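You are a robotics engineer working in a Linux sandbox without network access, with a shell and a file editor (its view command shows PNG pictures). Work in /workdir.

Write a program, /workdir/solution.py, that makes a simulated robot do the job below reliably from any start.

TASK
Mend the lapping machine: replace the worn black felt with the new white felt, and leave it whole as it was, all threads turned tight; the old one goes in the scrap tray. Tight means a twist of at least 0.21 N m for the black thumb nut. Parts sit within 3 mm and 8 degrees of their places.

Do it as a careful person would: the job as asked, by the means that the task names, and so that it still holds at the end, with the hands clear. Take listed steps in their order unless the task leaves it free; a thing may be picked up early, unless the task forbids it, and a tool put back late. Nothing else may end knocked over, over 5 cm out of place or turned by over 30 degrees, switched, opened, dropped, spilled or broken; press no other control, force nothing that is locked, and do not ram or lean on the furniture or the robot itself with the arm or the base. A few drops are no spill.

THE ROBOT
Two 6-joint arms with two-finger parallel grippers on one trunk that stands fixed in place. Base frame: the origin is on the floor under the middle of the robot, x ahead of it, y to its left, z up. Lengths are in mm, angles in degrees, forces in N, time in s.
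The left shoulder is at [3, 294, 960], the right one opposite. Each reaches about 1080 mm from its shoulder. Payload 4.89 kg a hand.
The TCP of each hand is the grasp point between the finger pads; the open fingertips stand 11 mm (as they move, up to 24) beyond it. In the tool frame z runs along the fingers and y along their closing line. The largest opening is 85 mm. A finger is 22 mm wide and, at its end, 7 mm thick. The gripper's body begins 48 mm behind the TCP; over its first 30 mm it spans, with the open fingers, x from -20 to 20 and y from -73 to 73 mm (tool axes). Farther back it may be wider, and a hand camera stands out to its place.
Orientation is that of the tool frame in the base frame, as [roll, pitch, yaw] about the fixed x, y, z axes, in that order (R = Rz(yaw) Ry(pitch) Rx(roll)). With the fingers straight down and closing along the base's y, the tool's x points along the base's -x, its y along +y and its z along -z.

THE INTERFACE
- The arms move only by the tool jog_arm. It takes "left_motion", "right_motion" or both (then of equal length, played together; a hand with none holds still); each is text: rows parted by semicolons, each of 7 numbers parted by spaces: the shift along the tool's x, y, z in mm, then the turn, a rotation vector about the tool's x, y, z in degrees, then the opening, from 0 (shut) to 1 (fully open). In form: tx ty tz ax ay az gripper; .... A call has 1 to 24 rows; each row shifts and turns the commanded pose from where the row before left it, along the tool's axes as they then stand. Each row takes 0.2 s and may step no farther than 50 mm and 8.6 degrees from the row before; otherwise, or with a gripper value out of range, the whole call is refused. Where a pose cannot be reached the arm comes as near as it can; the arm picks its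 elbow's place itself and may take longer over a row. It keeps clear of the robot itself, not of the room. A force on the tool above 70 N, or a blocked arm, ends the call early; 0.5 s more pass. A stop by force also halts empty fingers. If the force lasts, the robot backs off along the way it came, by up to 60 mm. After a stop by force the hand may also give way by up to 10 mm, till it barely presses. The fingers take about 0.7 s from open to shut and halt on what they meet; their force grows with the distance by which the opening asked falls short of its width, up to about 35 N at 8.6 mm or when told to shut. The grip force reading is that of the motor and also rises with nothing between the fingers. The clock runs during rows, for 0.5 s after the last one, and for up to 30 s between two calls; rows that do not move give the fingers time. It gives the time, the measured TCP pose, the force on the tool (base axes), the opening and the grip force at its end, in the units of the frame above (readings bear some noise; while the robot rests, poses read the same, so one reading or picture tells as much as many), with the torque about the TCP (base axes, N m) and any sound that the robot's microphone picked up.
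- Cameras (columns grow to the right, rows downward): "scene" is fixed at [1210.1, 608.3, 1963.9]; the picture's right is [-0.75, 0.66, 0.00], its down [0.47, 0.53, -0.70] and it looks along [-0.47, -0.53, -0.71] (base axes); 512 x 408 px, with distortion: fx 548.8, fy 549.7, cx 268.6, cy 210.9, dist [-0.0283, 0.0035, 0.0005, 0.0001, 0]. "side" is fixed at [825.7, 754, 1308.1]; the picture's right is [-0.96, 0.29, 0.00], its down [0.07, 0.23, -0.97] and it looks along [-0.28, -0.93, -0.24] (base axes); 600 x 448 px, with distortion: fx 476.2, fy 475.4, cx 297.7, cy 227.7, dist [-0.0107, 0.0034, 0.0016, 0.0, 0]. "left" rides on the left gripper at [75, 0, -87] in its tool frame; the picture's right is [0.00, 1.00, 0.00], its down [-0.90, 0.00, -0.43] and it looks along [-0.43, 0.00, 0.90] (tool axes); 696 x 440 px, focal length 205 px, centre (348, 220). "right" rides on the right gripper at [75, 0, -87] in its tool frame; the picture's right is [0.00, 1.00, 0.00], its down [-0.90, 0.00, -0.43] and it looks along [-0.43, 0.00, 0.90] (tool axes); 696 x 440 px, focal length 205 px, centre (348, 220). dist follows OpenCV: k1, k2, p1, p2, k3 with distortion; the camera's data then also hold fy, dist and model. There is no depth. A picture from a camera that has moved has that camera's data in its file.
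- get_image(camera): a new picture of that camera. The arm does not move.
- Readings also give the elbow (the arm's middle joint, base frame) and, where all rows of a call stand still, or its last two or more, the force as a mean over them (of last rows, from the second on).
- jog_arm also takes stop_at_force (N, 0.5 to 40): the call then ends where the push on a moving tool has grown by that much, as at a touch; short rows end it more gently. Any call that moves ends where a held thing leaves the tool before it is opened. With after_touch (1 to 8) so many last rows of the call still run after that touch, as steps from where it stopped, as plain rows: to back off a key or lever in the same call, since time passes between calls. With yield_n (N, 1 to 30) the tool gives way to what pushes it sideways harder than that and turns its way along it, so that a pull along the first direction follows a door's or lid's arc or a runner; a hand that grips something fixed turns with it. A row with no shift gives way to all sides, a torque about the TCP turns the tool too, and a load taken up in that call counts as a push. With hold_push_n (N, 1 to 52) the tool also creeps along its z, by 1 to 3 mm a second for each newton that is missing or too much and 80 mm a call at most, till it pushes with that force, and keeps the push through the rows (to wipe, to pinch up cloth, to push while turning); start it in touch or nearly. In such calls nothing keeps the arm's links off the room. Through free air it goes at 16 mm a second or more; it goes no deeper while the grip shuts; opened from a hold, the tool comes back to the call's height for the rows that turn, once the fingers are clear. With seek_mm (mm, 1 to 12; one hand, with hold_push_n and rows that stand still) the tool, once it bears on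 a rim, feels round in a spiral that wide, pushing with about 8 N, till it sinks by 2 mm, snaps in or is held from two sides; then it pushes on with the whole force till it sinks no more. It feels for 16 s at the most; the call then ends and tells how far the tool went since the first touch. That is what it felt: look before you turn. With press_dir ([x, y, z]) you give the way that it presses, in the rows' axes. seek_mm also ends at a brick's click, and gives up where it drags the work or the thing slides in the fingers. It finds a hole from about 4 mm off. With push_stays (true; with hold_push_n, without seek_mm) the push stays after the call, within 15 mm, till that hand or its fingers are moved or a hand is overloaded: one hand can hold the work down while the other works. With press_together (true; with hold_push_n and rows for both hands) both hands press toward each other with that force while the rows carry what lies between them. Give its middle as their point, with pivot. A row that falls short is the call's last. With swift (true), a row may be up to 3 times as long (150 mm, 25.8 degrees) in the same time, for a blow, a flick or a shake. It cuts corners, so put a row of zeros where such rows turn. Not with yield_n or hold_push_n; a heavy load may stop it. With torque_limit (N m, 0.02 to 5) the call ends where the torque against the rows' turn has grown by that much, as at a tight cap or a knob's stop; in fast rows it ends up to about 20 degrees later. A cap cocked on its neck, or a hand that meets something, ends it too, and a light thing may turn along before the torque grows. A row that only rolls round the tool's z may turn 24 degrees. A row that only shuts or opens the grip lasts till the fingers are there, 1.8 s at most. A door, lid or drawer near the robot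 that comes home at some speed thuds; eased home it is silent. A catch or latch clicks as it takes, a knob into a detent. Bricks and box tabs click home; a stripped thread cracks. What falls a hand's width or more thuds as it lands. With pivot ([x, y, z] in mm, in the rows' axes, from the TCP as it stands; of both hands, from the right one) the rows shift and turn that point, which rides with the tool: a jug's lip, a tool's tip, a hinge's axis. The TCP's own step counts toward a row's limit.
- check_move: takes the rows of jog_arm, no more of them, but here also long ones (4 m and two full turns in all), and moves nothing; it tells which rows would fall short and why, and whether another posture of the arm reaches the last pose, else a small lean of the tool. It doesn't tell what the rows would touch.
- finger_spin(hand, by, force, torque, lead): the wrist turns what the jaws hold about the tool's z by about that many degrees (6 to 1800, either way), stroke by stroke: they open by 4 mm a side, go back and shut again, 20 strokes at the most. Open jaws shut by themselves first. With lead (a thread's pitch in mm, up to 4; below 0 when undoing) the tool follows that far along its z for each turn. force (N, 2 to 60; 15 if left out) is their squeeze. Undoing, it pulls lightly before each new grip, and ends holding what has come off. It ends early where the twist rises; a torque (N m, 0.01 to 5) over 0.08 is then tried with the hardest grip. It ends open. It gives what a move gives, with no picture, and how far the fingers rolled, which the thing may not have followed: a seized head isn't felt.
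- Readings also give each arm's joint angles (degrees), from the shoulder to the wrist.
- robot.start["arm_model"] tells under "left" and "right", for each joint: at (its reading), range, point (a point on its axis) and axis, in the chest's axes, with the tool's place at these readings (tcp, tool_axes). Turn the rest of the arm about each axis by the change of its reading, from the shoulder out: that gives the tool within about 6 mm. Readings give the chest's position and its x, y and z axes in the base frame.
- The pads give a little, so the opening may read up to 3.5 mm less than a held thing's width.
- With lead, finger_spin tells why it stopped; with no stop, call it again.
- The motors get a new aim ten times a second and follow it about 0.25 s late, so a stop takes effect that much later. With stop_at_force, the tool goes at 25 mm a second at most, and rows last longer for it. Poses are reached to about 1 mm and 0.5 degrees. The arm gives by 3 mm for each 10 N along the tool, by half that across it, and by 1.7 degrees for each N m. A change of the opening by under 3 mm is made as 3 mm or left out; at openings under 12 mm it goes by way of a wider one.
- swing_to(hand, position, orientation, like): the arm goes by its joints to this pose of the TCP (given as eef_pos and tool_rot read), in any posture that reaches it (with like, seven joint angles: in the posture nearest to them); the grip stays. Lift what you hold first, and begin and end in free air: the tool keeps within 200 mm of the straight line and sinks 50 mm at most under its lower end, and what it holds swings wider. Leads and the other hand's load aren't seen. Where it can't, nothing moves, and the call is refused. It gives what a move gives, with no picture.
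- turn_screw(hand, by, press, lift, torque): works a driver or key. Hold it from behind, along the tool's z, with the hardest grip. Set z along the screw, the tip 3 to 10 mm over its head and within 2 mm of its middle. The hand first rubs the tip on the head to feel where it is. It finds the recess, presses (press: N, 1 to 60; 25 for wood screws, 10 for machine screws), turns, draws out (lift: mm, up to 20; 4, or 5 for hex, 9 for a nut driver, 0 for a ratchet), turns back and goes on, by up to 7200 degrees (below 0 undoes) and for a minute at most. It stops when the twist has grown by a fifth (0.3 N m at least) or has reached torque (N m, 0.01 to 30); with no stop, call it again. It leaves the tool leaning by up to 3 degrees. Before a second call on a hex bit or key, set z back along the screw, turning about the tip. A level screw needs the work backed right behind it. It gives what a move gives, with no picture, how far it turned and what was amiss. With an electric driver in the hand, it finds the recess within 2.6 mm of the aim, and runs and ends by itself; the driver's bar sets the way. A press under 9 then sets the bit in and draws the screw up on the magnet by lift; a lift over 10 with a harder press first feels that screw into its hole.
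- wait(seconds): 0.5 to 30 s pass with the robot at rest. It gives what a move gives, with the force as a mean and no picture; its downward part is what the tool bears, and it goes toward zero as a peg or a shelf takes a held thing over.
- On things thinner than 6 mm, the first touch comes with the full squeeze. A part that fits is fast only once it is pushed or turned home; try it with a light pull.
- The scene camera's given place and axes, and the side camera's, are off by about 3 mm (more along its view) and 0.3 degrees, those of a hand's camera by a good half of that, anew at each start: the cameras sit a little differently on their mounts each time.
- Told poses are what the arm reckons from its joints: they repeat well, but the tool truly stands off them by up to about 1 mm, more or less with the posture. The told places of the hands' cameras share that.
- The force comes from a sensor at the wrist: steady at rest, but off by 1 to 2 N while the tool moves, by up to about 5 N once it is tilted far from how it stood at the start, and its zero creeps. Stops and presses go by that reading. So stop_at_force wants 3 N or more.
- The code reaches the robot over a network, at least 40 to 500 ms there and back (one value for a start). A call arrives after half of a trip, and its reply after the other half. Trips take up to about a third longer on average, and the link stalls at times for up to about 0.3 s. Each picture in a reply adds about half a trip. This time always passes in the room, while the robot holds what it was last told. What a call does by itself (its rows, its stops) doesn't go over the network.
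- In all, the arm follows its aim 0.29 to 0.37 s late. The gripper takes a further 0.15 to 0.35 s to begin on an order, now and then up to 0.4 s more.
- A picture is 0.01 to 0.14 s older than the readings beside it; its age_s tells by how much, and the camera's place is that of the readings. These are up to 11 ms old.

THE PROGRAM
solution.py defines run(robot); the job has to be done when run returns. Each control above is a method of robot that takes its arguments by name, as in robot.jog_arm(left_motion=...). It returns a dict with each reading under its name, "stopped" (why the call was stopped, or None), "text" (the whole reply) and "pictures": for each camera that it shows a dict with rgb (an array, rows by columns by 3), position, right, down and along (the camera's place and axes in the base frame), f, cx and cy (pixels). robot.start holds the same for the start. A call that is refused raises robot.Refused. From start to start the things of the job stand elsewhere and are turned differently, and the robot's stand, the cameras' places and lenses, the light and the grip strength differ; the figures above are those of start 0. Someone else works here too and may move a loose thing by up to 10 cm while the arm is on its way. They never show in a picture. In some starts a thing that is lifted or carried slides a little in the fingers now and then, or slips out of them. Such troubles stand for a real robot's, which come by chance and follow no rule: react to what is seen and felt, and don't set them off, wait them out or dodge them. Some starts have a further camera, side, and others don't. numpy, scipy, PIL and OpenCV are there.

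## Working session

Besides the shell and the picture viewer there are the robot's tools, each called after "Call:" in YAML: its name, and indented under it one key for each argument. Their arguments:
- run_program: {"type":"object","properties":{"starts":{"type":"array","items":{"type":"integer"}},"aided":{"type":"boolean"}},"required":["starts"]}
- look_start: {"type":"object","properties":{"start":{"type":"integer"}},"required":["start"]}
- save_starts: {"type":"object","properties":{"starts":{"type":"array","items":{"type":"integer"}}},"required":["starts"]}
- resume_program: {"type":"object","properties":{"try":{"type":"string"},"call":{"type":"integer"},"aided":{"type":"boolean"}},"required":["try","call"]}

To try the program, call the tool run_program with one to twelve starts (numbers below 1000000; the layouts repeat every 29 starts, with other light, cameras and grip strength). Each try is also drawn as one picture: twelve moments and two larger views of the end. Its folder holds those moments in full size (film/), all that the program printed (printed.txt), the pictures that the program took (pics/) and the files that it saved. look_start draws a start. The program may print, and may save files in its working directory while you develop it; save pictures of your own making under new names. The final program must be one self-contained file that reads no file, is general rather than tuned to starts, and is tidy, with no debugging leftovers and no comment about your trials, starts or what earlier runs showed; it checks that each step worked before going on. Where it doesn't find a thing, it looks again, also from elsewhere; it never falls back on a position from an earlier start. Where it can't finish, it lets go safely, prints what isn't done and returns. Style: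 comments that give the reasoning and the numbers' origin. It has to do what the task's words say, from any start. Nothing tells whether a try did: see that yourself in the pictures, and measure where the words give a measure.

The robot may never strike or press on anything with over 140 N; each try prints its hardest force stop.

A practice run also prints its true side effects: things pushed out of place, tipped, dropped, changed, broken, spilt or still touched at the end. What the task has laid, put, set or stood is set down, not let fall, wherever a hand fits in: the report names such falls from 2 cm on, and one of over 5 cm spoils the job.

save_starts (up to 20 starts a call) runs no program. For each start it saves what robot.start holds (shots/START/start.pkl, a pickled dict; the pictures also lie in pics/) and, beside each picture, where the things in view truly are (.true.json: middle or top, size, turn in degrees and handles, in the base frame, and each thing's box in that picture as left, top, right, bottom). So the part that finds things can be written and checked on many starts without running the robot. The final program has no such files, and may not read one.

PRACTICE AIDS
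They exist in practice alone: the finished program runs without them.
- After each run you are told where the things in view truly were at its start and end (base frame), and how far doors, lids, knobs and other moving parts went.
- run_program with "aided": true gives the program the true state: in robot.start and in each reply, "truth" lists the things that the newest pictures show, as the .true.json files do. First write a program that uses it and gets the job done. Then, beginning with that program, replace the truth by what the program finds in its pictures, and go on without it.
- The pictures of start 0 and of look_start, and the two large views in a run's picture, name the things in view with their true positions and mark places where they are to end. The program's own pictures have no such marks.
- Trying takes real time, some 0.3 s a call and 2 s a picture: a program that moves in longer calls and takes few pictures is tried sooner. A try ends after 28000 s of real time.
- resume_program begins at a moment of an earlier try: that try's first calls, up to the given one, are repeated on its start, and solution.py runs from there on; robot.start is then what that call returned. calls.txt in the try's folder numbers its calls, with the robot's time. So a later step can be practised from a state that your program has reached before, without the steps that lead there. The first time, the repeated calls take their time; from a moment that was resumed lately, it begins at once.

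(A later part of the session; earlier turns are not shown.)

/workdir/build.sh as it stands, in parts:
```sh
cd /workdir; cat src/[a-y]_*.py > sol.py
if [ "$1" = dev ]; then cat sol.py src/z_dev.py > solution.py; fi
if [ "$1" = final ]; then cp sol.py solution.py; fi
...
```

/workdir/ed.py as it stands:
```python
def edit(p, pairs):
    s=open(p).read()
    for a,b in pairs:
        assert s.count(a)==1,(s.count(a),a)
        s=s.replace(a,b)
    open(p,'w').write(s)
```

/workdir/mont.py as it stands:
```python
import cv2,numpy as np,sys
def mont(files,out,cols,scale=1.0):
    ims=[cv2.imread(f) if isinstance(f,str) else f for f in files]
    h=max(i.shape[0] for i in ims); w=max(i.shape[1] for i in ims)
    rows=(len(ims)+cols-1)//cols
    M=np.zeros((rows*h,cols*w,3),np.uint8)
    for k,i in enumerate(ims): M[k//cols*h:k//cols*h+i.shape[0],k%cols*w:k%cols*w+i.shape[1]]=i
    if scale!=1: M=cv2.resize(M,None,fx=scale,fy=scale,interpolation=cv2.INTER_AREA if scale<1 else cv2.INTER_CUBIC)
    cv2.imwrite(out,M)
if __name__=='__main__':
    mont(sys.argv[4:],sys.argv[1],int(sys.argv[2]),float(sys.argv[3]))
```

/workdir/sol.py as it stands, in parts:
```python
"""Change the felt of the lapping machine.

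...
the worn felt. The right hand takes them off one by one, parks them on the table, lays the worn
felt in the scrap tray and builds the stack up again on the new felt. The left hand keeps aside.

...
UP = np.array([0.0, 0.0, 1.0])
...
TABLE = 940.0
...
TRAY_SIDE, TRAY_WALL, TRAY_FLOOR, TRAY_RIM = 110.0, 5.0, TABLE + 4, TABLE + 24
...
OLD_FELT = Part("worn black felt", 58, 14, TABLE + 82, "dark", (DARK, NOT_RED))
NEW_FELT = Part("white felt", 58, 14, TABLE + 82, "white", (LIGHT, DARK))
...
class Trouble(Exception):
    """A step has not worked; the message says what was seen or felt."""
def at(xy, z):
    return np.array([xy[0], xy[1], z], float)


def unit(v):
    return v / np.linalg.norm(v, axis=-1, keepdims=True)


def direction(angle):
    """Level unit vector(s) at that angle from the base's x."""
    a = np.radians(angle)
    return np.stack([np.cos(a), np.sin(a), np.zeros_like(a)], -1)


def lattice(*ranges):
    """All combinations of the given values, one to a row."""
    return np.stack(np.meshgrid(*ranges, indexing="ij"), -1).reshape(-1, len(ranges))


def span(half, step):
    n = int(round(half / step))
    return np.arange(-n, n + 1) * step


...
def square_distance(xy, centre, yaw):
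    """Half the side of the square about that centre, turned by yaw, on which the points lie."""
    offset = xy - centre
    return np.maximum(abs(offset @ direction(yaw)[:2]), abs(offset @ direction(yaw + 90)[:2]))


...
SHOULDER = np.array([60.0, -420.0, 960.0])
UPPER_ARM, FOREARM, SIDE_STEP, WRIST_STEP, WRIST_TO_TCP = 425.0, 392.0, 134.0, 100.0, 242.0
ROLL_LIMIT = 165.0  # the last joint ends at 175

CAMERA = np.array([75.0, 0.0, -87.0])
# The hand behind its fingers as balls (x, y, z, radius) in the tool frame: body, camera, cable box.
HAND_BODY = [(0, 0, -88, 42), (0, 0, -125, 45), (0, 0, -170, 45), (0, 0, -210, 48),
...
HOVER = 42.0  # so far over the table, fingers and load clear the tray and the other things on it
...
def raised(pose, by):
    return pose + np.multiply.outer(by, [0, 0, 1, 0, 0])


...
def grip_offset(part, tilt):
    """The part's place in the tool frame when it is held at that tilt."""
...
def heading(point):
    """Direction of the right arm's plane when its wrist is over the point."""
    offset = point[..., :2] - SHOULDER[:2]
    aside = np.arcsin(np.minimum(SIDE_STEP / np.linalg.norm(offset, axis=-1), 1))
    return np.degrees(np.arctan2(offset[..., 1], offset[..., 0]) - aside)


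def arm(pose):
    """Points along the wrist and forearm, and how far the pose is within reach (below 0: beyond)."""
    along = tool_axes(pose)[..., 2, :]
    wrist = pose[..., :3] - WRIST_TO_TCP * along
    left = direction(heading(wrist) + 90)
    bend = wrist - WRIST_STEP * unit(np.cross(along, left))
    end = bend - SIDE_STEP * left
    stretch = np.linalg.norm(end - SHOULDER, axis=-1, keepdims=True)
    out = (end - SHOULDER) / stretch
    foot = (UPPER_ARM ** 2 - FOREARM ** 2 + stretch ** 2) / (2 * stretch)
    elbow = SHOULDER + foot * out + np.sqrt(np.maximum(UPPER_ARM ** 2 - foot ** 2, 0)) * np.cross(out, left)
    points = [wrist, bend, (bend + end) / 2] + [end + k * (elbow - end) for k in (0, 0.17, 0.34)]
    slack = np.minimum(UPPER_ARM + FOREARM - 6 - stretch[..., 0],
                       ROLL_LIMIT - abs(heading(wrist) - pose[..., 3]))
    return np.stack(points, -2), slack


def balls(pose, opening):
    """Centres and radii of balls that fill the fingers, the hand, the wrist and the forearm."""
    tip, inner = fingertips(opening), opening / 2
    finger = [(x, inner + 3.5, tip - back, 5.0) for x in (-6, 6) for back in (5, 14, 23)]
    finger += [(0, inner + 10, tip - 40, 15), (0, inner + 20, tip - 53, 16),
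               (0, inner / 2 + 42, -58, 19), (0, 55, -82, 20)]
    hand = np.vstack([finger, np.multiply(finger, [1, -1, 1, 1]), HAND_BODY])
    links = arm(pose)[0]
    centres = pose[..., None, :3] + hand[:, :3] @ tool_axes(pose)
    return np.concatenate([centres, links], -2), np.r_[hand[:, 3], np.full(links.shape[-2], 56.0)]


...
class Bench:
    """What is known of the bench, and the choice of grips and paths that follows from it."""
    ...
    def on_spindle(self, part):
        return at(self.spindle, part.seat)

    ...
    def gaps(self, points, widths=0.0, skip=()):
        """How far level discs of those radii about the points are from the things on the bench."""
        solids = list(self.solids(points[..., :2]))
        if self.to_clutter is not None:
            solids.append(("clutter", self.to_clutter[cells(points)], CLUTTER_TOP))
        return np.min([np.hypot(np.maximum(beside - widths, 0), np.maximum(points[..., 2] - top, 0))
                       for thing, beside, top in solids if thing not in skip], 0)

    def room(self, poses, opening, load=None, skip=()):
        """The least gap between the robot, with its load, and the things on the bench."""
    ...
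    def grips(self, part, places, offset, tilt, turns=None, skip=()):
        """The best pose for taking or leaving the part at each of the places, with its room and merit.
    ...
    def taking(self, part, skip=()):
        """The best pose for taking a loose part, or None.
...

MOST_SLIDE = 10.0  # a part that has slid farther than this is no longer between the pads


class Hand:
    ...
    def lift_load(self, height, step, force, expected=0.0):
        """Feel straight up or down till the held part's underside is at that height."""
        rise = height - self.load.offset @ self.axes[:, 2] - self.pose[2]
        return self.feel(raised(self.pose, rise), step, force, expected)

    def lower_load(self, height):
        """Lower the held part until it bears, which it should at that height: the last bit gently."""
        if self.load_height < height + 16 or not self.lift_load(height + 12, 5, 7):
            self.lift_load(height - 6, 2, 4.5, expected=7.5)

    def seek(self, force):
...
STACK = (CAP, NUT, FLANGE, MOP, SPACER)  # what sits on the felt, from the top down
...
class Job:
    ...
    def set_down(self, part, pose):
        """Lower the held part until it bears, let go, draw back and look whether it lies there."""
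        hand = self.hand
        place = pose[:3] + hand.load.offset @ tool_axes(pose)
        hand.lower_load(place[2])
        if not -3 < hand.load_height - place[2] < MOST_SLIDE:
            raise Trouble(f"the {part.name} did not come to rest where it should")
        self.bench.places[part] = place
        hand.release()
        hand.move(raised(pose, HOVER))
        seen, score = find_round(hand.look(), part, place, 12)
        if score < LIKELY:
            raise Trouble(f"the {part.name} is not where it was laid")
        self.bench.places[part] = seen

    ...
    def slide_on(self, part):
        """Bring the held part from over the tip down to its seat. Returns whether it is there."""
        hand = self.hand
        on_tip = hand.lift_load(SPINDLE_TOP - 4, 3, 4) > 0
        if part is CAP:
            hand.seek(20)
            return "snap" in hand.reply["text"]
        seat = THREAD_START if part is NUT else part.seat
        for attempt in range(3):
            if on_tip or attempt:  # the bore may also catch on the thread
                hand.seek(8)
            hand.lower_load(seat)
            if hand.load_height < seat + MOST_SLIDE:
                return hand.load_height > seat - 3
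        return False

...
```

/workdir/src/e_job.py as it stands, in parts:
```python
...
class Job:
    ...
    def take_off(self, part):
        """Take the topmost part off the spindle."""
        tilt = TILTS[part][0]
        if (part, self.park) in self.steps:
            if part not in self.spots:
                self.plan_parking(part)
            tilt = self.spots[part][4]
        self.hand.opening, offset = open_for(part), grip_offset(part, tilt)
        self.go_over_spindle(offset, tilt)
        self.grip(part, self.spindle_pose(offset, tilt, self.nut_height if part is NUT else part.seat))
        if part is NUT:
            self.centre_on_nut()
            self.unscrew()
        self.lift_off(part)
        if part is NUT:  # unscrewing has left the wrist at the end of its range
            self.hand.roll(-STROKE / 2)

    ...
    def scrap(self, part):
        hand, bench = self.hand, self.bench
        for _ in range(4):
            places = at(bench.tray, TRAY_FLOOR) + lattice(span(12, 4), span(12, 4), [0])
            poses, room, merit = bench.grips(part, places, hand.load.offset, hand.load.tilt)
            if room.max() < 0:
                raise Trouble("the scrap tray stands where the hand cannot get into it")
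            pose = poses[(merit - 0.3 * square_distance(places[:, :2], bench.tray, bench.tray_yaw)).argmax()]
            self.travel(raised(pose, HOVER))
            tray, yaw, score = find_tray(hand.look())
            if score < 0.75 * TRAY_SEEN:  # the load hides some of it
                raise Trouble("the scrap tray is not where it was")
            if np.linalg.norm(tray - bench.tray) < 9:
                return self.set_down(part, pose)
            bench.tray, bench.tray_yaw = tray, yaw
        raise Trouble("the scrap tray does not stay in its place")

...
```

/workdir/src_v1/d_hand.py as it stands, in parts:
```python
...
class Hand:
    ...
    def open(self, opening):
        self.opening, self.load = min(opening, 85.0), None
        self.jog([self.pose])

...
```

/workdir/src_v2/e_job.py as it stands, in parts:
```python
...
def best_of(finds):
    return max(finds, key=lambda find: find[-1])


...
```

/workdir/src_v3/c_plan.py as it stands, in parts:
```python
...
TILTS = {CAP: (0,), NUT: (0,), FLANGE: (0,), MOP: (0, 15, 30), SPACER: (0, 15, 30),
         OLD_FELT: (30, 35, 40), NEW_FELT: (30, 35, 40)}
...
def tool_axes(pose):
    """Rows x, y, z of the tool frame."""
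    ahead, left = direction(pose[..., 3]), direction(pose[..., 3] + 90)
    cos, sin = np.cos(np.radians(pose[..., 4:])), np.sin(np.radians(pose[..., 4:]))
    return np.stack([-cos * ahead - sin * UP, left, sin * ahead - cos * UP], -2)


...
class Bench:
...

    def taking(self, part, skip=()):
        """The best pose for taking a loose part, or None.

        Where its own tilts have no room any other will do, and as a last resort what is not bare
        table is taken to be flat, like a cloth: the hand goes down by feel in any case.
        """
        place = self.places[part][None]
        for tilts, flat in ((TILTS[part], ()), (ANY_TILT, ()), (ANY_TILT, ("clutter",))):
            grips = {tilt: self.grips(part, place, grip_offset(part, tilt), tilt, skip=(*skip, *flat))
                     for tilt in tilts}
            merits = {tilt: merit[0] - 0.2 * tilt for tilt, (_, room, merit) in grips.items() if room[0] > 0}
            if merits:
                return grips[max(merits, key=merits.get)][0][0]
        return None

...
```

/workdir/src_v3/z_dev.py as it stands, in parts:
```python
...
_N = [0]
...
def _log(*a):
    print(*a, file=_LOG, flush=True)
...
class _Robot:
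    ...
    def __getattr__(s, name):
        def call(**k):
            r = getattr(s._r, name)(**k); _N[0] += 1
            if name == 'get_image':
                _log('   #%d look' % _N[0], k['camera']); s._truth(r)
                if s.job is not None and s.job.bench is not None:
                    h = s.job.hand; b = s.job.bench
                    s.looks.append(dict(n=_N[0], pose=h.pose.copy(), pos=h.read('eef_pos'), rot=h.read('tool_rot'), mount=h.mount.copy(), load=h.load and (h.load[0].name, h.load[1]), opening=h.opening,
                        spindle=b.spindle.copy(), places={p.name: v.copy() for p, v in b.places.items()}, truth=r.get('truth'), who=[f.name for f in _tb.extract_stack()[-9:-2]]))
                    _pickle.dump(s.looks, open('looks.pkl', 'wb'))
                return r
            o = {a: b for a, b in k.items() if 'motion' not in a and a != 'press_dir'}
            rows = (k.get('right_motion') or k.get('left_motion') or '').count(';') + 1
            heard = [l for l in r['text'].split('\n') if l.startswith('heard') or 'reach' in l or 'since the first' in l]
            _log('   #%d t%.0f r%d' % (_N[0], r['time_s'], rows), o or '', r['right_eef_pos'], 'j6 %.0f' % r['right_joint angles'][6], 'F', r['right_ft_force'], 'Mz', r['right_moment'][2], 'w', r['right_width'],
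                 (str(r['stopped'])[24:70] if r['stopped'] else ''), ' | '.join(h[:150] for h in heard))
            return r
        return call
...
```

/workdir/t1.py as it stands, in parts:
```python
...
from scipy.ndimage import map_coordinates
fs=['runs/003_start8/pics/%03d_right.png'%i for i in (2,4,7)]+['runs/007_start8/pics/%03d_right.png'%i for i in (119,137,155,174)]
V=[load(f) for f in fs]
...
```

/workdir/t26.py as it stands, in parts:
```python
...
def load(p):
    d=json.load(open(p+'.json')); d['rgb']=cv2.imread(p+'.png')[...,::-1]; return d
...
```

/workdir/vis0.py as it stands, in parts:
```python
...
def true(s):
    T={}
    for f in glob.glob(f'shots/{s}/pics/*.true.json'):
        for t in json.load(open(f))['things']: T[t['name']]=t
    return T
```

```bash
cd /workdir && python3 - <<'EOF'
from ed import edit
edit('src/c_plan.py', [
("""ROLL_LIMIT = 165.0  # the last joint ends at 175
""", """ROLL_LIMIT = 165.0  # the last joint ends at 175
# The force sensor does not feel these links, so they get 4 mm more than their measured radii.
LINK_RADII = [59.0] * 2 + [50.0] * 2 + [66.0] * 7  # of the wrist, its side step and the forearm
"""),
("""    points = [wrist, bend, (bend + end) / 2] + [end + k * (elbow - end) for k in (0, 0.17, 0.34)]
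""", """    points = [wrist, bend, bend - 35 * left, bend - 70 * left]
    # The forearm lies 7 mm aside and ends 10 mm past its joint; its rear half stays off the bench.
    points += [end + 7 * left + back * unit(elbow - end) for back in range(-10, 210, 35)]
"""),
("""np.r_[hand[:, 3], np.full(links.shape[-2], 56.0)]""", """np.r_[hand[:, 3], LINK_RADII]"""),
])
edit('src/z_dev.py', [("""            _log('   #%d t%.0f r%d'""", """            for l in r['text'].split('\\n'):
                if 'leant' in l: print('LEANT', _N[0], l); heard.append(l)
            _log('   #%d t%.0f r%d'""")])
EOF
sh build.sh dev; python3 - <<'EOF'
from sol import *
np.set_printoptions(precision=1,suppress=True)
tip=np.array([668.,-266,1113]); tilt=45
def pose_for(a, l, up):
    off = tip[:2] - SHOULDER[:2]
    hd = np.degrees(np.arctan2(off[1], off[0]) - np.arcsin(l / np.linalg.norm(off)))
    f, lf = direction(hd), direction(hd + 90)
    end = tip - a * f - l * lf + up * UP
    s, c = np.sin(np.radians(tilt)), np.cos(np.radians(tilt))
    return np.r_[end + 134 * lf + (100 * c + 242 * s) * f + (100 * s - 242 * c) * UP, hd, tilt]
b=Bench(tip); b.housing_yaw=6; b.places={p:b.on_spindle(p) for p in STACK}
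D=[(0,0,62.4),(30,0,60.5),(55,0,45.1),(70,0,21.2),(55,26,42.7),(0,30,59.8),(0,67,38.2),(30,67,27),(0,100,45.6),(0,134,55),(-40,134,44.2),(0,170,31),(0,-30,51.7),(0,-55,17.7),(40,-30,42),(-40,0,52),(-40,-35,41.2),(-40,35,43.3),(-70,0,44.2),(-70,45,19.2),(-70,-45,29.1)]
print([(a,l,round(float(b.room(pose_for(a,l,u),85)),1)) for a,l,u in D])
EOF
head -5 t1[4-8].py t2[023].py | cut -c1-170
```

```text
[(0, 0, -6.6), (30, 0, -7.5), (55, 0, -9.9), (70, 0, -9.9), (55, 26, -9.3), (0, 30, -7.0), (0, 67, -11.8), (30, 67, -15.1), (0, 100, -6.5), (0, 134, -4.0), (-40, 134, -4.4), (0, 170, -17.2), (0, -30, -9.0), (0, -55, -9.7), (40, -30, -10.8), (-40, 0, -6.5), (-40, -35, -5.0), (-40, 35, -9.9), (-70, 0, -8.1), (-70, 45, -18.0), (-70, -45, -2.4)]
==> t14.py <==
# Monte Carlo: is a part that has been moved still graspable?
from dv import *
import sys,re
from collections import Counter
def bench_of(run):

==> t15.py <==
from t14 import *
def ground(b,part):
    g=np.full(MAP_SHAPE,TABLE)
    g[square_distance(MAP_XY,b.tray,b.tray_yaw)<TRAY_SIDE/2]=TRAY_FLOOR
    g[square_distance(MAP_XY,b.spindle,b.housing_yaw)<HOUSING_SIDE/2]=HOUSING_TOP+2

==> t16.py <==
# colours of true parts (top faces) in all looks
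from dv import *
from collections import defaultdict
C=defaultdict(list)
for d in sorted(glob.glob('runs/016_start*')+glob.glob('runs/014_start[1-6]')):

==> t17.py <==
from t14 import *
from multiprocessing import Pool
cv2.setNumThreads(1)
def smap(v,part,g,area):
    near=(np.linalg.norm(MAP_XY-v.eye[:2],axis=-1)<330)&np.isfinite(g)&area; s=np.zeros(MAP_SHAPE,np.float32)

==> t18.py <==
from t14 import *
R=pickle.load(open('/tmp/R.pkl','rb')); np.set_printoptions(precision=2); B={}
for p in PARTS:
    rows=[]
    for x in [x for x in R if x['part']==p]:

==> t20.py <==
import pickle,sys,cv2,numpy as np
from sol import *
from mont import mont
ims=[]
for d in pickle.load(open(sys.argv[1]+'/tumble.pkl','rb')):

==> t22.py <==
import pickle,sys,cv2,numpy as np,time
from sol import *
np.set_printoptions(precision=2,suppress=True)
P={p.name:p for p in STACK+(OLD_FELT,NEW_FELT)}
PROF={CAP:[(8,0),(8,13.2),(5.5,17)],NUT:[(9,0),(15,4.5),(15,15)]}

==> t23.py <==
import sys; sys.argv=['x','0.4']
exec(open('t22.py').read().split('for run in')[0])
D=[d for r in ('runs/021_start52','runs/021_start53') for d in pickle.load(open(r+'/tumble.pkl','rb')) if d['truth']]
for d in D: d['views']=[View(p,d['mount']) for p in d['close']]
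def total(part,prof):
```

```bash
cd /workdir && cat t14.py | head -40; cat dv.py | head -30; ls shots | tr '\n' ' '; ls runs/*/bench.pkl | wc -l
```

```text
# Monte Carlo: is a part that has been moved still graspable?
from dv import *
import sys,re
from collections import Counter
def bench_of(run):
    B=pickle.load(open(f'runs/{run}/bench.pkl','rb')); L=looks(run)
    b=Bench(B['spindle']); b.housing_yaw=B['yaw']; b.tray=B['tray']; b.tray_yaw=B['tray_yaw']
    vs=[]
    for l in L[1:6]: l['mount']=B['mount']; vs.append(view(l))
    b.places={p:b.on_spindle(p) for p in (*STACK,OLD_FELT)}; b.places[NEW_FELT]=L[6]['places']['white felt']
    b.map_table(vs)
    return b,L
if __name__=='__main__':
  rng=np.random.default_rng(0); tot=Counter()
  for d in sorted(glob.glob('runs/016_start*')+glob.glob('runs/014_start[1-6]')):
    run=d[5:]; b,L=bench_of(run)
    l=[l for l in L if 'scrap' in l['who'] and not l['load']][-1]
    places={PARTS[k]:v for k,v in l['places'].items()}; c=Counter(); bad=[]
    for part in (NEW_FELT,*STACK[::-1]):
        n=0
        for _ in range(200):
            p=places[part]+direction(rng.uniform(0,360))*rng.uniform(40,100)
            b.places=dict(places); del b.places[part]
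            if min(float(bs) for t,bs,_ in b.solids(p[:2]))<part.radius+5 or square_distance(p[:2],b.tray,b.tray_yaw)<55 or b.to_edge[cells(p)]<part.radius*0.7: continue
            b.places[part]=p; n+=1
            def ok(tilts,skip=()): return any(b.grips(part,p[None],grip_offset(part,t),t,skip)[1][0]>0 for t in tilts)
            k='own' if ok(TILTS[part]) else 'other' if ok((0,15,30,40)) else 'noclut' if ok((0,15,30,40),('clutter',)) else 'far' if np.linalg.norm(p[:2]-SHOULDER[:2])>930 else 'none'
            c[k]+=1; tot[part.name.split()[-1],k]+=1
            if k in('far','none'): bad.append('%s:%s(%d)'%(k,part.name.split()[-1],np.linalg.norm(p[:2]-SHOULDER[:2])))
            if n==8: break
        places[part]=b.on_spindle(part)
    print(run,dict(c),*bad)
  print(sorted(tot.items()))
from sol import *; from vis0 import load; import pickle,glob,time,os
from mont import mont
np.set_printoptions(precision=1,suppress=True,linewidth=220)
PARTS={p.name:p for p in (CAP,NUT,FLANGE,MOP,SPACER,OLD_FELT,NEW_FELT)}
def looks(run):
    L=pickle.load(open(f'runs/{run}/looks.pkl','rb')); fs=[f for f in sorted(glob.glob(f'runs/{run}/pics/*.png'),key=lambda f:int(os.path.basename(f).split('_')[0])) if '/000_' not in f]
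    fs=fs[len(fs)-len(L):] if len(fs)>len(L) else fs
    for l,f in zip(L,fs):
        l['file']=f; l['T']={t['name']:t for t in l['truth'] or []}
    return L[:len(fs)]
def view(l): return View(load(l['file']),l['mount'])
def pic(run,n): return [l for l in looks(run) if l['n']==n][0]
def draw(l,part,place,axis=UP,w=110,k=2.5,extra=()):
    v=view(l); c=v.project(place+part.height/2*axis).astype(int); im=cv2.copyMakeBorder(v.picture['rgb'][...,::-1],w,w,w,w,cv2.BORDER_CONSTANT)
    c=np.clip(c,0,[695,439]); im=cv2.resize(im[c[1]:c[1]+2*w,c[0]:c[0]+2*w],None,fx=k,fy=k,interpolation=cv2.INTER_CUBIC)
    for pl,col in [(place,(0,255,0))]+[(e,(255,0,255)) for e in extra]:
        r,h,a,_=edges(part).T
        for p in v.project(rings(v,pl[None],axis,r,h,a)[0][0]): cv2.circle(im,tuple(((p-c+w+.5)*k-.5).round().astype(int)),1,col,-1)
    return im
0 1 10 11 12 13 14 15 16 17 18 19 2 20 21 22 23 24 25 26 27 28 29 3 30 31 32 33 34 35 36 37 38 39 4 5 6 7 8 9 72
```

```bash
cd /workdir && cat > t27.py <<'EOF'
from dv import *
import json
rng=np.random.default_rng(0)
for s in range(29):
    T={}
    for f in glob.glob(f'shots/{s}/pics/*.true.json'):
        d=json.load(open(f)); d=d if isinstance(d,list) else d.get('things',d)
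        for t in d: T.setdefault(t['name'],{}).update(t)
    m=T['lapping machine']; tr=T['scrap tray']; w=T['white felt']
    c=lambda t:np.array((t.get('centre') or t.get('top') or t.get('middle'))[:2],float)
    b=Bench(c(m)); b.housing_yaw=m['yaw']; b.tray_yaw=tr['yaw']; b.places={NEW_FELT:at(c(w),TABLE)}
    def tray(xy,tilt):
        b.tray=xy; places=at(xy,TRAY_FLOOR)+lattice(span(12,4),span(12,4),[0])
        poses,room,merit=b.grips(OLD_FELT,places,grip_offset(OLD_FELT,tilt),tilt)
        i=(merit-0.3*square_distance(places[:,:2],xy,b.tray_yaw)).argmax(); return room[i],poses[i]
    r,p=tray(c(tr),30); cc,rr=balls(p,72); link=(b.gaps(cc)-rr)[-11:].min()
    g=b.taking(NEW_FELT); gr=None if g is None else (round(float(b.room(g,72,skip=(NEW_FELT,))),1),g[4])
    bad=n=0
    for _ in range(14):
        xy=c(tr)+direction(rng.uniform(0,360))[:2]*rng.uniform(50,100)
        if square_distance(xy,b.spindle,b.housing_yaw)<62+62 or np.linalg.norm(xy-c(w))<88: continue
        n+=1; bad+=tray(xy,30)[0]<0
    print(s,c(m),c(tr),'tray room %.1f link %.0f turn %.0f'%(r,link,p[3]-heading(p)),'felt',gr,'moved bad %d/%d'%(bad,n))
EOF
python3 t27.py
```

```text
0 [ 814. -178.] [810. 144.] tray room 10.3 link 100 turn -10 felt (15.1, np.float64(30.0)) moved bad 0/14
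1 [ 700. -189.] [655. 132.] tray room 9.2 link 75 turn 20 felt (15.4, np.float64(30.0)) moved bad 0/14
2 [665. -58.] [725. 196.] tray room 6.7 link 79 turn -60 felt (14.4, np.float64(30.0)) moved bad 0/11
3 [ 832. -235.] [760.  87.] tray room 8.6 link 82 turn 20 felt (29.0, np.float64(30.0)) moved bad 0/11
4 [ 715. -191.] [747. 147.] tray room 9.6 link 24 turn 30 felt (23.7, np.float64(30.0)) moved bad 0/10
5 [ 786. -173.] [806. 140.] tray room 10.3 link 82 turn -10 felt (16.5, np.float64(30.0)) moved bad 0/13
6 [ 812. -168.] [749. 158.] tray room 9.5 link 77 turn 20 felt (38.6, np.float64(30.0)) moved bad 0/13
7 [ 635. -202.] [714. 134.] tray room 8.9 link 36 turn 10 felt (29.5, np.float64(30.0)) moved bad 0/13
8 [ 739. -130.] [692. 172.] tray room 9.6 link 49 turn 30 felt (15.8, np.float64(30.0)) moved bad 0/14
9 [ 733. -224.] [831. -72.] tray room 8.6 link 34 turn -60 felt (14.6, np.float64(30.0)) moved bad 0/8
10 [ 797. -137.] [865.  91.] tray room 7.6 link 45 turn -30 felt (5.2, np.float64(40.0)) moved bad 4/13
11 [ 652. -186.] [724. 114.] tray room 9.0 link 10 turn 10 felt (18.2, np.float64(30.0)) moved bad 0/10
12 [631. -57.] [646. 262.] tray room 9.4 link 18 turn 10 felt (15.5, np.float64(30.0)) moved bad 0/14
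13 [ 710. -209.] [647.  52.] tray room 8.7 link 84 turn 10 felt (15.3, np.float64(30.0)) moved bad 0/10
14 [ 667. -183.] [693. 101.] tray room 8.6 link 11 turn 20 felt (14.1, np.float64(35.0)) moved bad 0/11
15 [ 784. -176.] [785. 113.] tray room 8.6 link 94 turn -30 felt (15.6, np.float64(30.0)) moved bad 0/8
16 [721.   6.] [808. 187.] tray room 0.2 link 0 turn 20 felt (45.5, np.float64(30.0)) moved bad 7/8
17 [ 789. -139.] [787. 163.] tray room 9.2 link 41 turn 20 felt (14.7, np.float64(30.0)) moved bad 1/13
18 [ 693. -148.] [761. 145.] tray room 8.5 link 23 turn 0 felt (14.9, np.float64(30.0)) moved bad 0/12
19 [ 795. -148.] [822. 159.] tray room 8.8 link 80 turn -10 felt (15.7, np.float64(30.0)) moved bad 1/14
20 [ 743. -226.] [730.  64.] tray room 9.5 link 66 turn 10 felt (36.4, np.float64(30.0)) moved bad 0/11
21 [ 756. -164.] [759. 166.] tray room 9.0 link 33 turn 30 felt (15.2, np.float64(30.0)) moved bad 0/11
22 [ 748. -224.] [795.  94.] tray room 8.7 link 17 turn 30 felt (38.2, np.float64(30.0)) moved bad 0/14
23 [698. -60.] [715. 233.] tray room 6.6 link 12 turn 10 felt (16.6, np.float64(30.0)) moved bad 0/14
24 [ 704. -274.] [681.  25.] tray room 9.0 link 54 turn 40 felt (22.9, np.float64(30.0)) moved bad 0/13
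25 [ 668. -266.] [726.  79.] tray room 9.2 link 46 turn 20 felt (26.1, np.float64(30.0)) moved bad 0/14
26 [ 767. -128.] [723. 118.] tray room 8.6 link 80 turn 10 felt (14.1, np.float64(30.0)) moved bad 0/9
27 [775. -97.] [698. 182.] tray room 8.7 link 94 turn 10 felt (11.1, np.float64(30.0)) moved bad 0/14
28 [ 764. -139.] [753. 177.] tray room 9.0 link 75 turn -10 felt (13.9, np.float64(30.0)) moved bad 0/14
```

```bash
cd /workdir && cat > t28.py <<'EOF'
from dv import *
b=Bench([721,6]); b.housing_yaw=-83; b.tray_yaw=98; b.tray=np.array([808.,187]); b.places={NEW_FELT:at([669,196],TABLE)}
for tilt in (15,20,25,30,35,40,45):
  for half in (12,16,20):
    places=at(b.tray,TRAY_FLOOR)+lattice(span(half,4),span(half,4),[0])
    poses,room,merit=b.grips(OLD_FELT,places,grip_offset(OLD_FELT,tilt),tilt,turns=span(100,5))
    i=room.argmax(); p=poses[i]; cc,rr=balls(p,72); link=(b.gaps(cc)-rr)[-11:].min()
    print(tilt,half,'room %.1f link %.1f turn %.0f slack %.0f'%(room[i],link,p[3]-heading(p),arm(raised(p,HOVER))[1]),places[i,:2]-b.tray)
EOF
python3 t28.py
```

```text
15 12 room -inf link 17.5 turn -100 slack -96 [-12. -12.]
15 16 room -4.8 link 11.1 turn 10 slack 0 [-16. -16.]
15 20 room -2.6 link 8.0 turn 5 slack 1 [-20. -12.]
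20 12 room 6.4 link 6.4 turn 20 slack 1 [ 0. -4.]
20 16 room 6.4 link 6.4 turn 20 slack 1 [ 0. -4.]
20 20 room 6.4 link 6.4 turn 20 slack 1 [ 0. -4.]
25 12 room 2.7 link 3.6 turn 20 slack 30 [-8. -8.]
25 16 room 2.7 link 3.6 turn 20 slack 30 [-8. -8.]
25 20 room 3.5 link 3.5 turn -40 slack 2 [-20.  -4.]
30 12 room 3.8 link 7.0 turn -45 slack 1 [-12.  -4.]
30 16 room 4.4 link 8.6 turn -45 slack 4 [-16.  -4.]
30 20 room 4.4 link 8.6 turn -45 slack 4 [-16.  -4.]
35 12 room 4.4 link 5.5 turn 15 slack 65 [-4. -4.]
35 16 room 4.4 link 5.5 turn 15 slack 65 [-4. -4.]
35 20 room 4.4 link 5.5 turn 15 slack 65 [-4. -4.]
40 12 room 7.1 link 7.7 turn 15 slack 71 [4. 4.]
40 16 room 7.1 link 7.7 turn 15 slack 71 [4. 4.]
40 20 room 7.1 link 7.7 turn 15 slack 71 [4. 4.]
45 12 room 2.7 link 2.7 turn 20 slack 87 [-4.  8.]
45 16 room 2.7 link 2.7 turn 20 slack 87 [-4.  8.]
45 20 room 2.7 link 2.7 turn 20 slack 87 [-4.  8.]
```

```bash
cd /workdir && cat > t29.py <<'EOF'
from dv import *
from collections import Counter
rng=np.random.default_rng(0); C=Counter()
for _ in range(250):
    m=np.array([rng.uniform(630,835),rng.uniform(-275,10)]); t=m+[rng.uniform(-80,100),rng.uniform(150,345)]
    if not(640<t[0]<870 and t[1]<270 and np.linalg.norm(t-SHOULDER[:2])<985): continue
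    b=Bench(m); b.housing_yaw=rng.uniform(0,90); b.tray_yaw=rng.uniform(0,90); b.tray=t
    places=at(b.tray,TRAY_FLOOR)+lattice(span(12,4),span(12,4),[0])
    def room(tilt): return b.grips(OLD_FELT,places,grip_offset(OLD_FELT,tilt),tilt,turns=span(100,5))[1].max()
    k='30' if room(30)>0 else '35/40' if max(room(35),room(40))>0 else 'low' if max(room(0),room(15),room(22))>0 else 'none'
    C[k]+=1
    if k in('none','low'): print(k,m,t,np.linalg.norm(t-SHOULDER[:2]).round(),[round(float(room(x)),1) for x in (15,22,30,35,40)])
print(C)
EOF
time python3 t29.py
```

```text
Counter({'30': 179})
real	0m16.465s
user	0m14.305s
sys	0m1.709s
```

```bash
cd /workdir && python3 - <<'EOF'
from ed import edit
edit('src/c_plan.py', [
("""    def taking(self, part, skip=()):
""", """    def scrapping(self, offset, tilt):
        \"\"\"The best pose for leaving the worn felt near the middle of the tray, and its merit.\"\"\"
        shifts = lattice(span(12, 4), span(12, 4), [0])
        poses, room, merit = self.grips(OLD_FELT, at(self.tray, TRAY_FLOOR) + shifts, offset, tilt, span(100, 5))
        merit = np.where(room > 0, merit - 0.3 * np.linalg.norm(shifts, axis=1) - 0.2 * tilt, -np.inf)
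        return poses[merit.argmax()], merit.max()

    def taking(self, part, skip=()):
""".replace("""        poses, room, merit = self.grips(OLD_FELT, at(self.tray, TRAY_FLOOR) + shifts, offset, tilt, span(100, 5))
""", """        places = at(self.tray, TRAY_FLOOR) + shifts
        poses, room, merit = self.grips(OLD_FELT, places, offset, tilt, span(100, 5))
""")),
])
edit('src/e_job.py', [
("""            places = at(bench.tray, TRAY_FLOOR) + lattice(span(12, 4), span(12, 4), [0])
            poses, room, merit = bench.grips(part, places, hand.load.offset, hand.load.tilt)
            if room.max() < 0:
                raise Trouble("the scrap tray stands where the hand cannot get into it")
            pose = poses[(merit - 0.3 * square_distance(places[:, :2], bench.tray, bench.tray_yaw)).argmax()]
""", """            pose, merit = bench.scrapping(hand.load.offset, hand.load.tilt)
            if merit == -np.inf:
                raise Trouble("the scrap tray stands where the hand cannot get into it")
"""),
("""            tilt = self.spots[part][4]
""", """            tilt = self.spots[part][4]
        elif part is OLD_FELT:
            tilt = max(TILTS[part], key=lambda tilt: self.bench.scrapping(grip_offset(part, tilt), tilt)[1])
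"""),
])
EOF
sh build.sh dev; cat > t27.py <<'EOF'
from dv import *
import json
rng=np.random.default_rng(0)
for s in range(29):
    T={}
    for f in glob.glob(f'shots/{s}/pics/*.true.json'):
        d=json.load(open(f)); d=d if isinstance(d,list) else d.get('things',d)
        for t in d: T.setdefault(t['name'],{}).update(t)
    m=T['lapping machine']; tr=T['scrap tray']; w=T['white felt']
    c=lambda t:np.array((t.get('centre') or t.get('top') or t.get('middle'))[:2],float)
    b=Bench(c(m)); b.housing_yaw=m['yaw']; b.tray_yaw=tr['yaw']; b.places={NEW_FELT:at(c(w),TABLE)}; b.tray=c(tr)
    t0=time.time(); R=[b.scrapping(grip_offset(OLD_FELT,t),t) for t in (30,35,40)]; p=best_of(R)[0]
    cc,rr=balls(p,72); g=(b.gaps(cc)-rr)
    print(s,'tilt',p[4],'room %.1f link %.0f turn %.0f'%(g.min(),g[-11:].min(),p[3]-heading(p)),'off',(p[:3]+grip_offset(OLD_FELT,p[4])@tool_axes(p))[:2]-b.tray,np.array([r[1] for r in R]),'%.1fs'%(time.time()-t0))
EOF
python3 t27.py | awk 'NR==3||NR==11||NR==12||NR==13||NR==15||NR==17||NR==24||$3!="30.0"'
```

```text
2 tilt 30.0 room 6.7 link 79 turn -60 off [0. 0.] [3.8 2.3 1.1] 0.4s
10 tilt 30.0 room 8.5 link 53 turn -35 off [0. 0.] [6.3 5.1 3.1] 0.2s
11 tilt 30.0 room 9.0 link 10 turn 10 off [0. 0.] [7.3 4.4 2.4] 0.3s
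12 tilt 30.0 room 9.4 link 18 turn 10 off [0. 0.] [7.7 5.7 3.7] 0.4s
14 tilt 30.0 room 9.4 link 19 turn 15 off [0. 0.] [7.6 5.6 3.5] 0.2s
16 tilt 40.0 room 6.0 link 13 turn 15 off [0. 0.] [-3.4 -0.   2.2] 0.2s
23 tilt 30.0 room 6.6 link 12 turn 10 off [0. 0.] [4.9 3.3 1.6] 0.3s
```

```bash
cd /workdir && awk '$1>=250 && $1<=285' runs/024_start110/calls.txt | tr '\n' ';' | sed 's/ s jog_arm//g; s/ s get_image/ L/g'; echo; awk '/get_image/{n++; printf "%d:%s ", n, $1}' runs/024_start110/calls.txt; echo; ls runs/024_start110/pics/*right.png | sed 's/.*\///; s/_right.png//' | awk 'NR>1{printf "%d:%s ", NR-1, $1}'; python3 - <<'EOF'
import cv2,numpy as np
ims=[cv2.resize(cv2.imread(f'/workdir/runs/024_start110/pics/{n}_right.png')[130:370,230:470],(480,480),interpolation=cv2.INTER_CUBIC) for n in (291,308,357)]
cv2.imwrite('/workdir/v/m.png',np.hstack(ims))
EOF
```

```text
250 535.6;251 537.5;252 540.5;253 542.0;254 545.2;255 547.7;256 549.2;257 551.3;258 551.5 L;259 554.4;260 556.0;261 557.5;262 559.8;263 561.5;264 562.9;265 563.2 L;266 565.9;267 567.0;268 569.9;269 572.6;270 579.2;271 580.9;272 582.6;273 584.9;274 587.6;275 589.3;276 590.8;277 591.0 L;278 592.2;279 594.3;280 594.5 L;281 602.2;282 602.5 L;283 610.0;284 615.5;285 615.7 L;
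1:3 2:7 3:10 4:13 5:17 6:19 7:23 8:34 9:38 10:101 11:105 12:116 13:120 14:131 15:135 16:146 17:150 18:157 19:162 20:164 21:171 22:180 23:187 24:196 25:203 26:212 27:219 28:221 29:224 30:226 31:230 32:234 33:238 34:242 35:249 36:258 37:265 38:277 39:280 40:282 41:285 42:287 43:291 44:295 45:299 46:303 47:310 48:366 49:373 50:381 
1:004 2:008 3:012 4:016 5:021 6:024 7:029 8:044 9:049 10:127 11:131 12:144 13:148 14:161 15:165 16:178 17:182 18:190 19:196 20:198 21:206 22:216 23:223 24:233 25:241 26:251 27:258 28:260 29:264 30:266 31:271 32:275 33:279 34:284 35:291 36:301 37:308 38:321 39:324 40:326 41:330 42:332 43:336 44:341 45:345 46:349 47:357 48:416 49:423 50:431 
```

View /workdir/v/m.png

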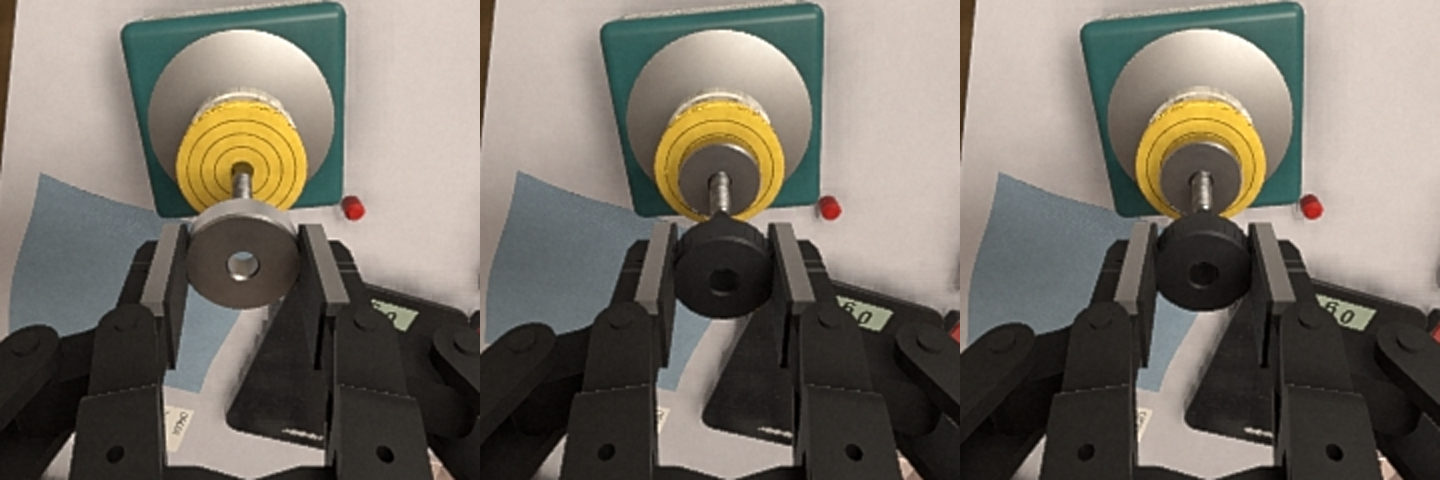

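```bash
cd /workdir && cat > solution.py <<'EOF'
def run(robot):
    print(" | ".join(l for l in robot.start["text"].split("\n") if not l.startswith(("left","chest","right_joint","right_elbow"))))
EOF
```

```text
(no output)
```

Call:
resume_program:
  try: "024_start110"
  call: 268

```text
start 110: the program ran to its end; ended at 570 s after 0 calls; force stops 0; side effects: lm nut is still touched; picture: runs/029_start110/film.png
truly, at the start (base frame, mm): lapping machine middle [698.0, -60.0, 1022.0], turned -66.0 degrees; white felt middle [678.0, 65.0, 947.0], turned -101.0 degrees; brass spacer middle [698.0, -60.0, 1044.0], turned -66.0 degrees; yellow cotton mop middle [698.0, -60.0, 1059.0], turned -66.0 degrees; clamp flange middle [698.0, -60.0, 1071.0], turned -66.0 degrees; black thumb nut middle [698.0, -60.0, 1083.0], turned -66.0 degrees; red spindle cap middle [698.0, -60.0, 1104.0], turned -66.0 degrees; worn black felt middle [698.0, -60.0, 1029.0], turned -66.0 degrees; scrap tray top [715.0, 233.0, 944.0], turned -75.0 degrees
truly, at the end (base frame, mm): lapping machine middle [698.0, -60.0, 1022.0], turned -66.0 degrees; white felt middle [699.0, -60.0, 1029.0], turned -68.0 degrees; brass spacer middle [698.0, -61.0, 1044.0], turned -81.0 degrees; yellow cotton mop middle [698.0, -61.0, 1059.0], turned -66.0 degrees; clamp flange middle [698.0, -61.0, 1071.0], turned -58.0 degrees; black thumb nut middle [698.0, -60.0, 1091.0], turned -148.0 degrees; red spindle cap middle [750.0, 51.0, 948.0], turned -59.0 degrees; worn black felt middle [718.0, 235.0, 951.0], turned -38.0 degrees; scrap tray top [715.0, 233.0, 944.0], turned -75.0 degrees; bench scale tare button middle [834.0, 60.0, 959.0], slid to -0.0 (shut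 0.0, open 2.0); polishing cloth middle [908.0, -97.0, 941.0], its own corners [[808.0, 6.0, 941.0], [802.0, -191.0, 941.0], [1001.0, -197.0, 941.0], [1007.0, 0.0, 941.0]], 100% lying open; bench scale middle [920.0, 115.0, 949.0], turned -90.0 degrees; scrap tray middle [715.0, 233.0, 952.0], turned -75.0 degrees; ink pad middle [885.0, 263.0, 948.0], turned -90.0 degrees; order card middle [1075.0, -50.0, 941.0], its own corners [[1037.0, -103.0, 940.0], [1113.0, -103.0, 940.0], [1113.0, 2.0, 940.0], [1037.0, 2.0, 940.0]], 100% lying open
truly, parts that move: bench scale tare button slides from 0 (shut) to 2 (open) mm: -0 at the start, -0 to -0 on the way, -0 at the end
time_s: 569.9 | right_eef_pos: [698.8, -61.0, 1104.7] | right_tool_rot: [-180.0, 0.2, -161.0] | right_ft_force: [0.6, -0.7, 0.6] | right_moment: [0.17, 0.04, 0.01] | right_width: 29.2 | right_finger_force: 39.5 | right joints allow a turn about the tool's z of: [170.0, -170.0] | stopped in row 10 (right hand): the force on the tool changed by as much as was asked; the commanded pose now lies on the row's line, as far along as the tool got
```

Call:
resume_program:
  try: "024_start110"
  call: 269

```text
start 110: the program ran to its end; ended at 573 s after 0 calls; force stops 0; side effects: lm nut is still touched; picture: runs/030_start110/film.png
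truly, at the start (base frame, mm): lapping machine middle [698.0, -60.0, 1022.0], turned -66.0 degrees; white felt middle [678.0, 65.0, 947.0], turned -101.0 degrees; brass spacer middle [698.0, -60.0, 1044.0], turned -66.0 degrees; yellow cotton mop middle [698.0, -60.0, 1059.0], turned -66.0 degrees; clamp flange middle [698.0, -60.0, 1071.0], turned -66.0 degrees; black thumb nut middle [698.0, -60.0, 1083.0], turned -66.0 degrees; red spindle cap middle [698.0, -60.0, 1104.0], turned -66.0 degrees; worn black felt middle [698.0, -60.0, 1029.0], turned -66.0 degrees; scrap tray top [715.0, 233.0, 944.0], turned -75.0 degrees
truly, at the end (base frame, mm): lapping machine middle [698.0, -60.0, 1022.0], turned -66.0 degrees; white felt middle [699.0, -60.0, 1029.0], turned -68.0 degrees; brass spacer middle [698.0, -61.0, 1044.0], turned -81.0 degrees; yellow cotton mop middle [698.0, -61.0, 1059.0], turned -66.0 degrees; clamp flange middle [698.0, -61.0, 1071.0], turned -58.0 degrees; black thumb nut middle [698.0, -61.0, 1134.0], turned -148.0 degrees; red spindle cap middle [750.0, 51.0, 948.0], turned -59.0 degrees; worn black felt middle [718.0, 235.0, 951.0], turned -38.0 degrees; scrap tray top [715.0, 233.0, 944.0], turned -75.0 degrees; bench scale tare button middle [834.0, 60.0, 959.0], slid to -0.0 (shut 0.0, open 2.0); polishing cloth middle [908.0, -97.0, 941.0], its own corners [[808.0, 6.0, 941.0], [802.0, -191.0, 941.0], [1001.0, -197.0, 941.0], [1007.0, 0.0, 941.0]], 100% lying open; bench scale middle [920.0, 115.0, 949.0], turned -90.0 degrees; scrap tray middle [715.0, 233.0, 952.0], turned -75.0 degrees; ink pad middle [885.0, 263.0, 948.0], turned -90.0 degrees; order card middle [1075.0, -50.0, 941.0], its own corners [[1037.0, -103.0, 940.0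], [1113.0, -103.0, 940.0], [1113.0, 2.0, 940.0], [1037.0, 2.0, 940.0]], 100% lying open
truly, parts that move: bench scale tare button slides from 0 (shut) to 2 (open) mm: -0 at the start, -0 to -0 on the way, -0 at the end
time_s: 572.6 | right_eef_pos: [698.3, -61.7, 1147.4] | right_tool_rot: [-180.0, 0.2, -161.0] | right_ft_force: [0.6, -0.5, -0.4] | right_moment: [0.09, 0.11, -0.02] | right_width: 29.2 | right_finger_force: 39.5 | right joints allow a turn about the tool's z of: [170.0, -170.0]
```

```bash
cd /workdir && python3 - <<'EOF'
from ed import edit
edit('src/d_hand.py', [
("""MOST_SLIDE = 10.0  # a part that has slid farther than this is no longer between the pads
""", """# A held part may slide either way. Farther down than this it is no longer between the pads, and
# farther up it could not be told from one that has gone too deep: the thinnest part is 10 mm.
SLIDE_UP, SLIDE_DOWN = 7.5, 10.0
"""),
("""        if self.load_height < height + 16 or not self.lift_load(height + 12, 5, 7):
            self.lift_load(height - 6, 2, 4.5, expected=7.5)
""", """        if self.load_height < height + 16 or not self.lift_load(height + SLIDE_DOWN + 2, 5, 7):
            self.lift_load(height - SLIDE_UP - 1.5, 2, 4.5, expected=SLIDE_UP + 3)
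"""),
])
edit('src/e_job.py', [
("""        if not -3 < hand.load_height - place[2] < MOST_SLIDE:
""", """        if not -SLIDE_UP < hand.load_height - place[2] < SLIDE_DOWN:
"""),
("""            if hand.load_height < seat + MOST_SLIDE:
                return hand.load_height > seat - 3
""", """            if hand.load_height < seat + SLIDE_DOWN:
                return hand.load_height > seat - SLIDE_UP
"""),
])
EOF
sh build.sh dev; grep -n MOST_SLIDE sol.py
```

```text
(no output)
```

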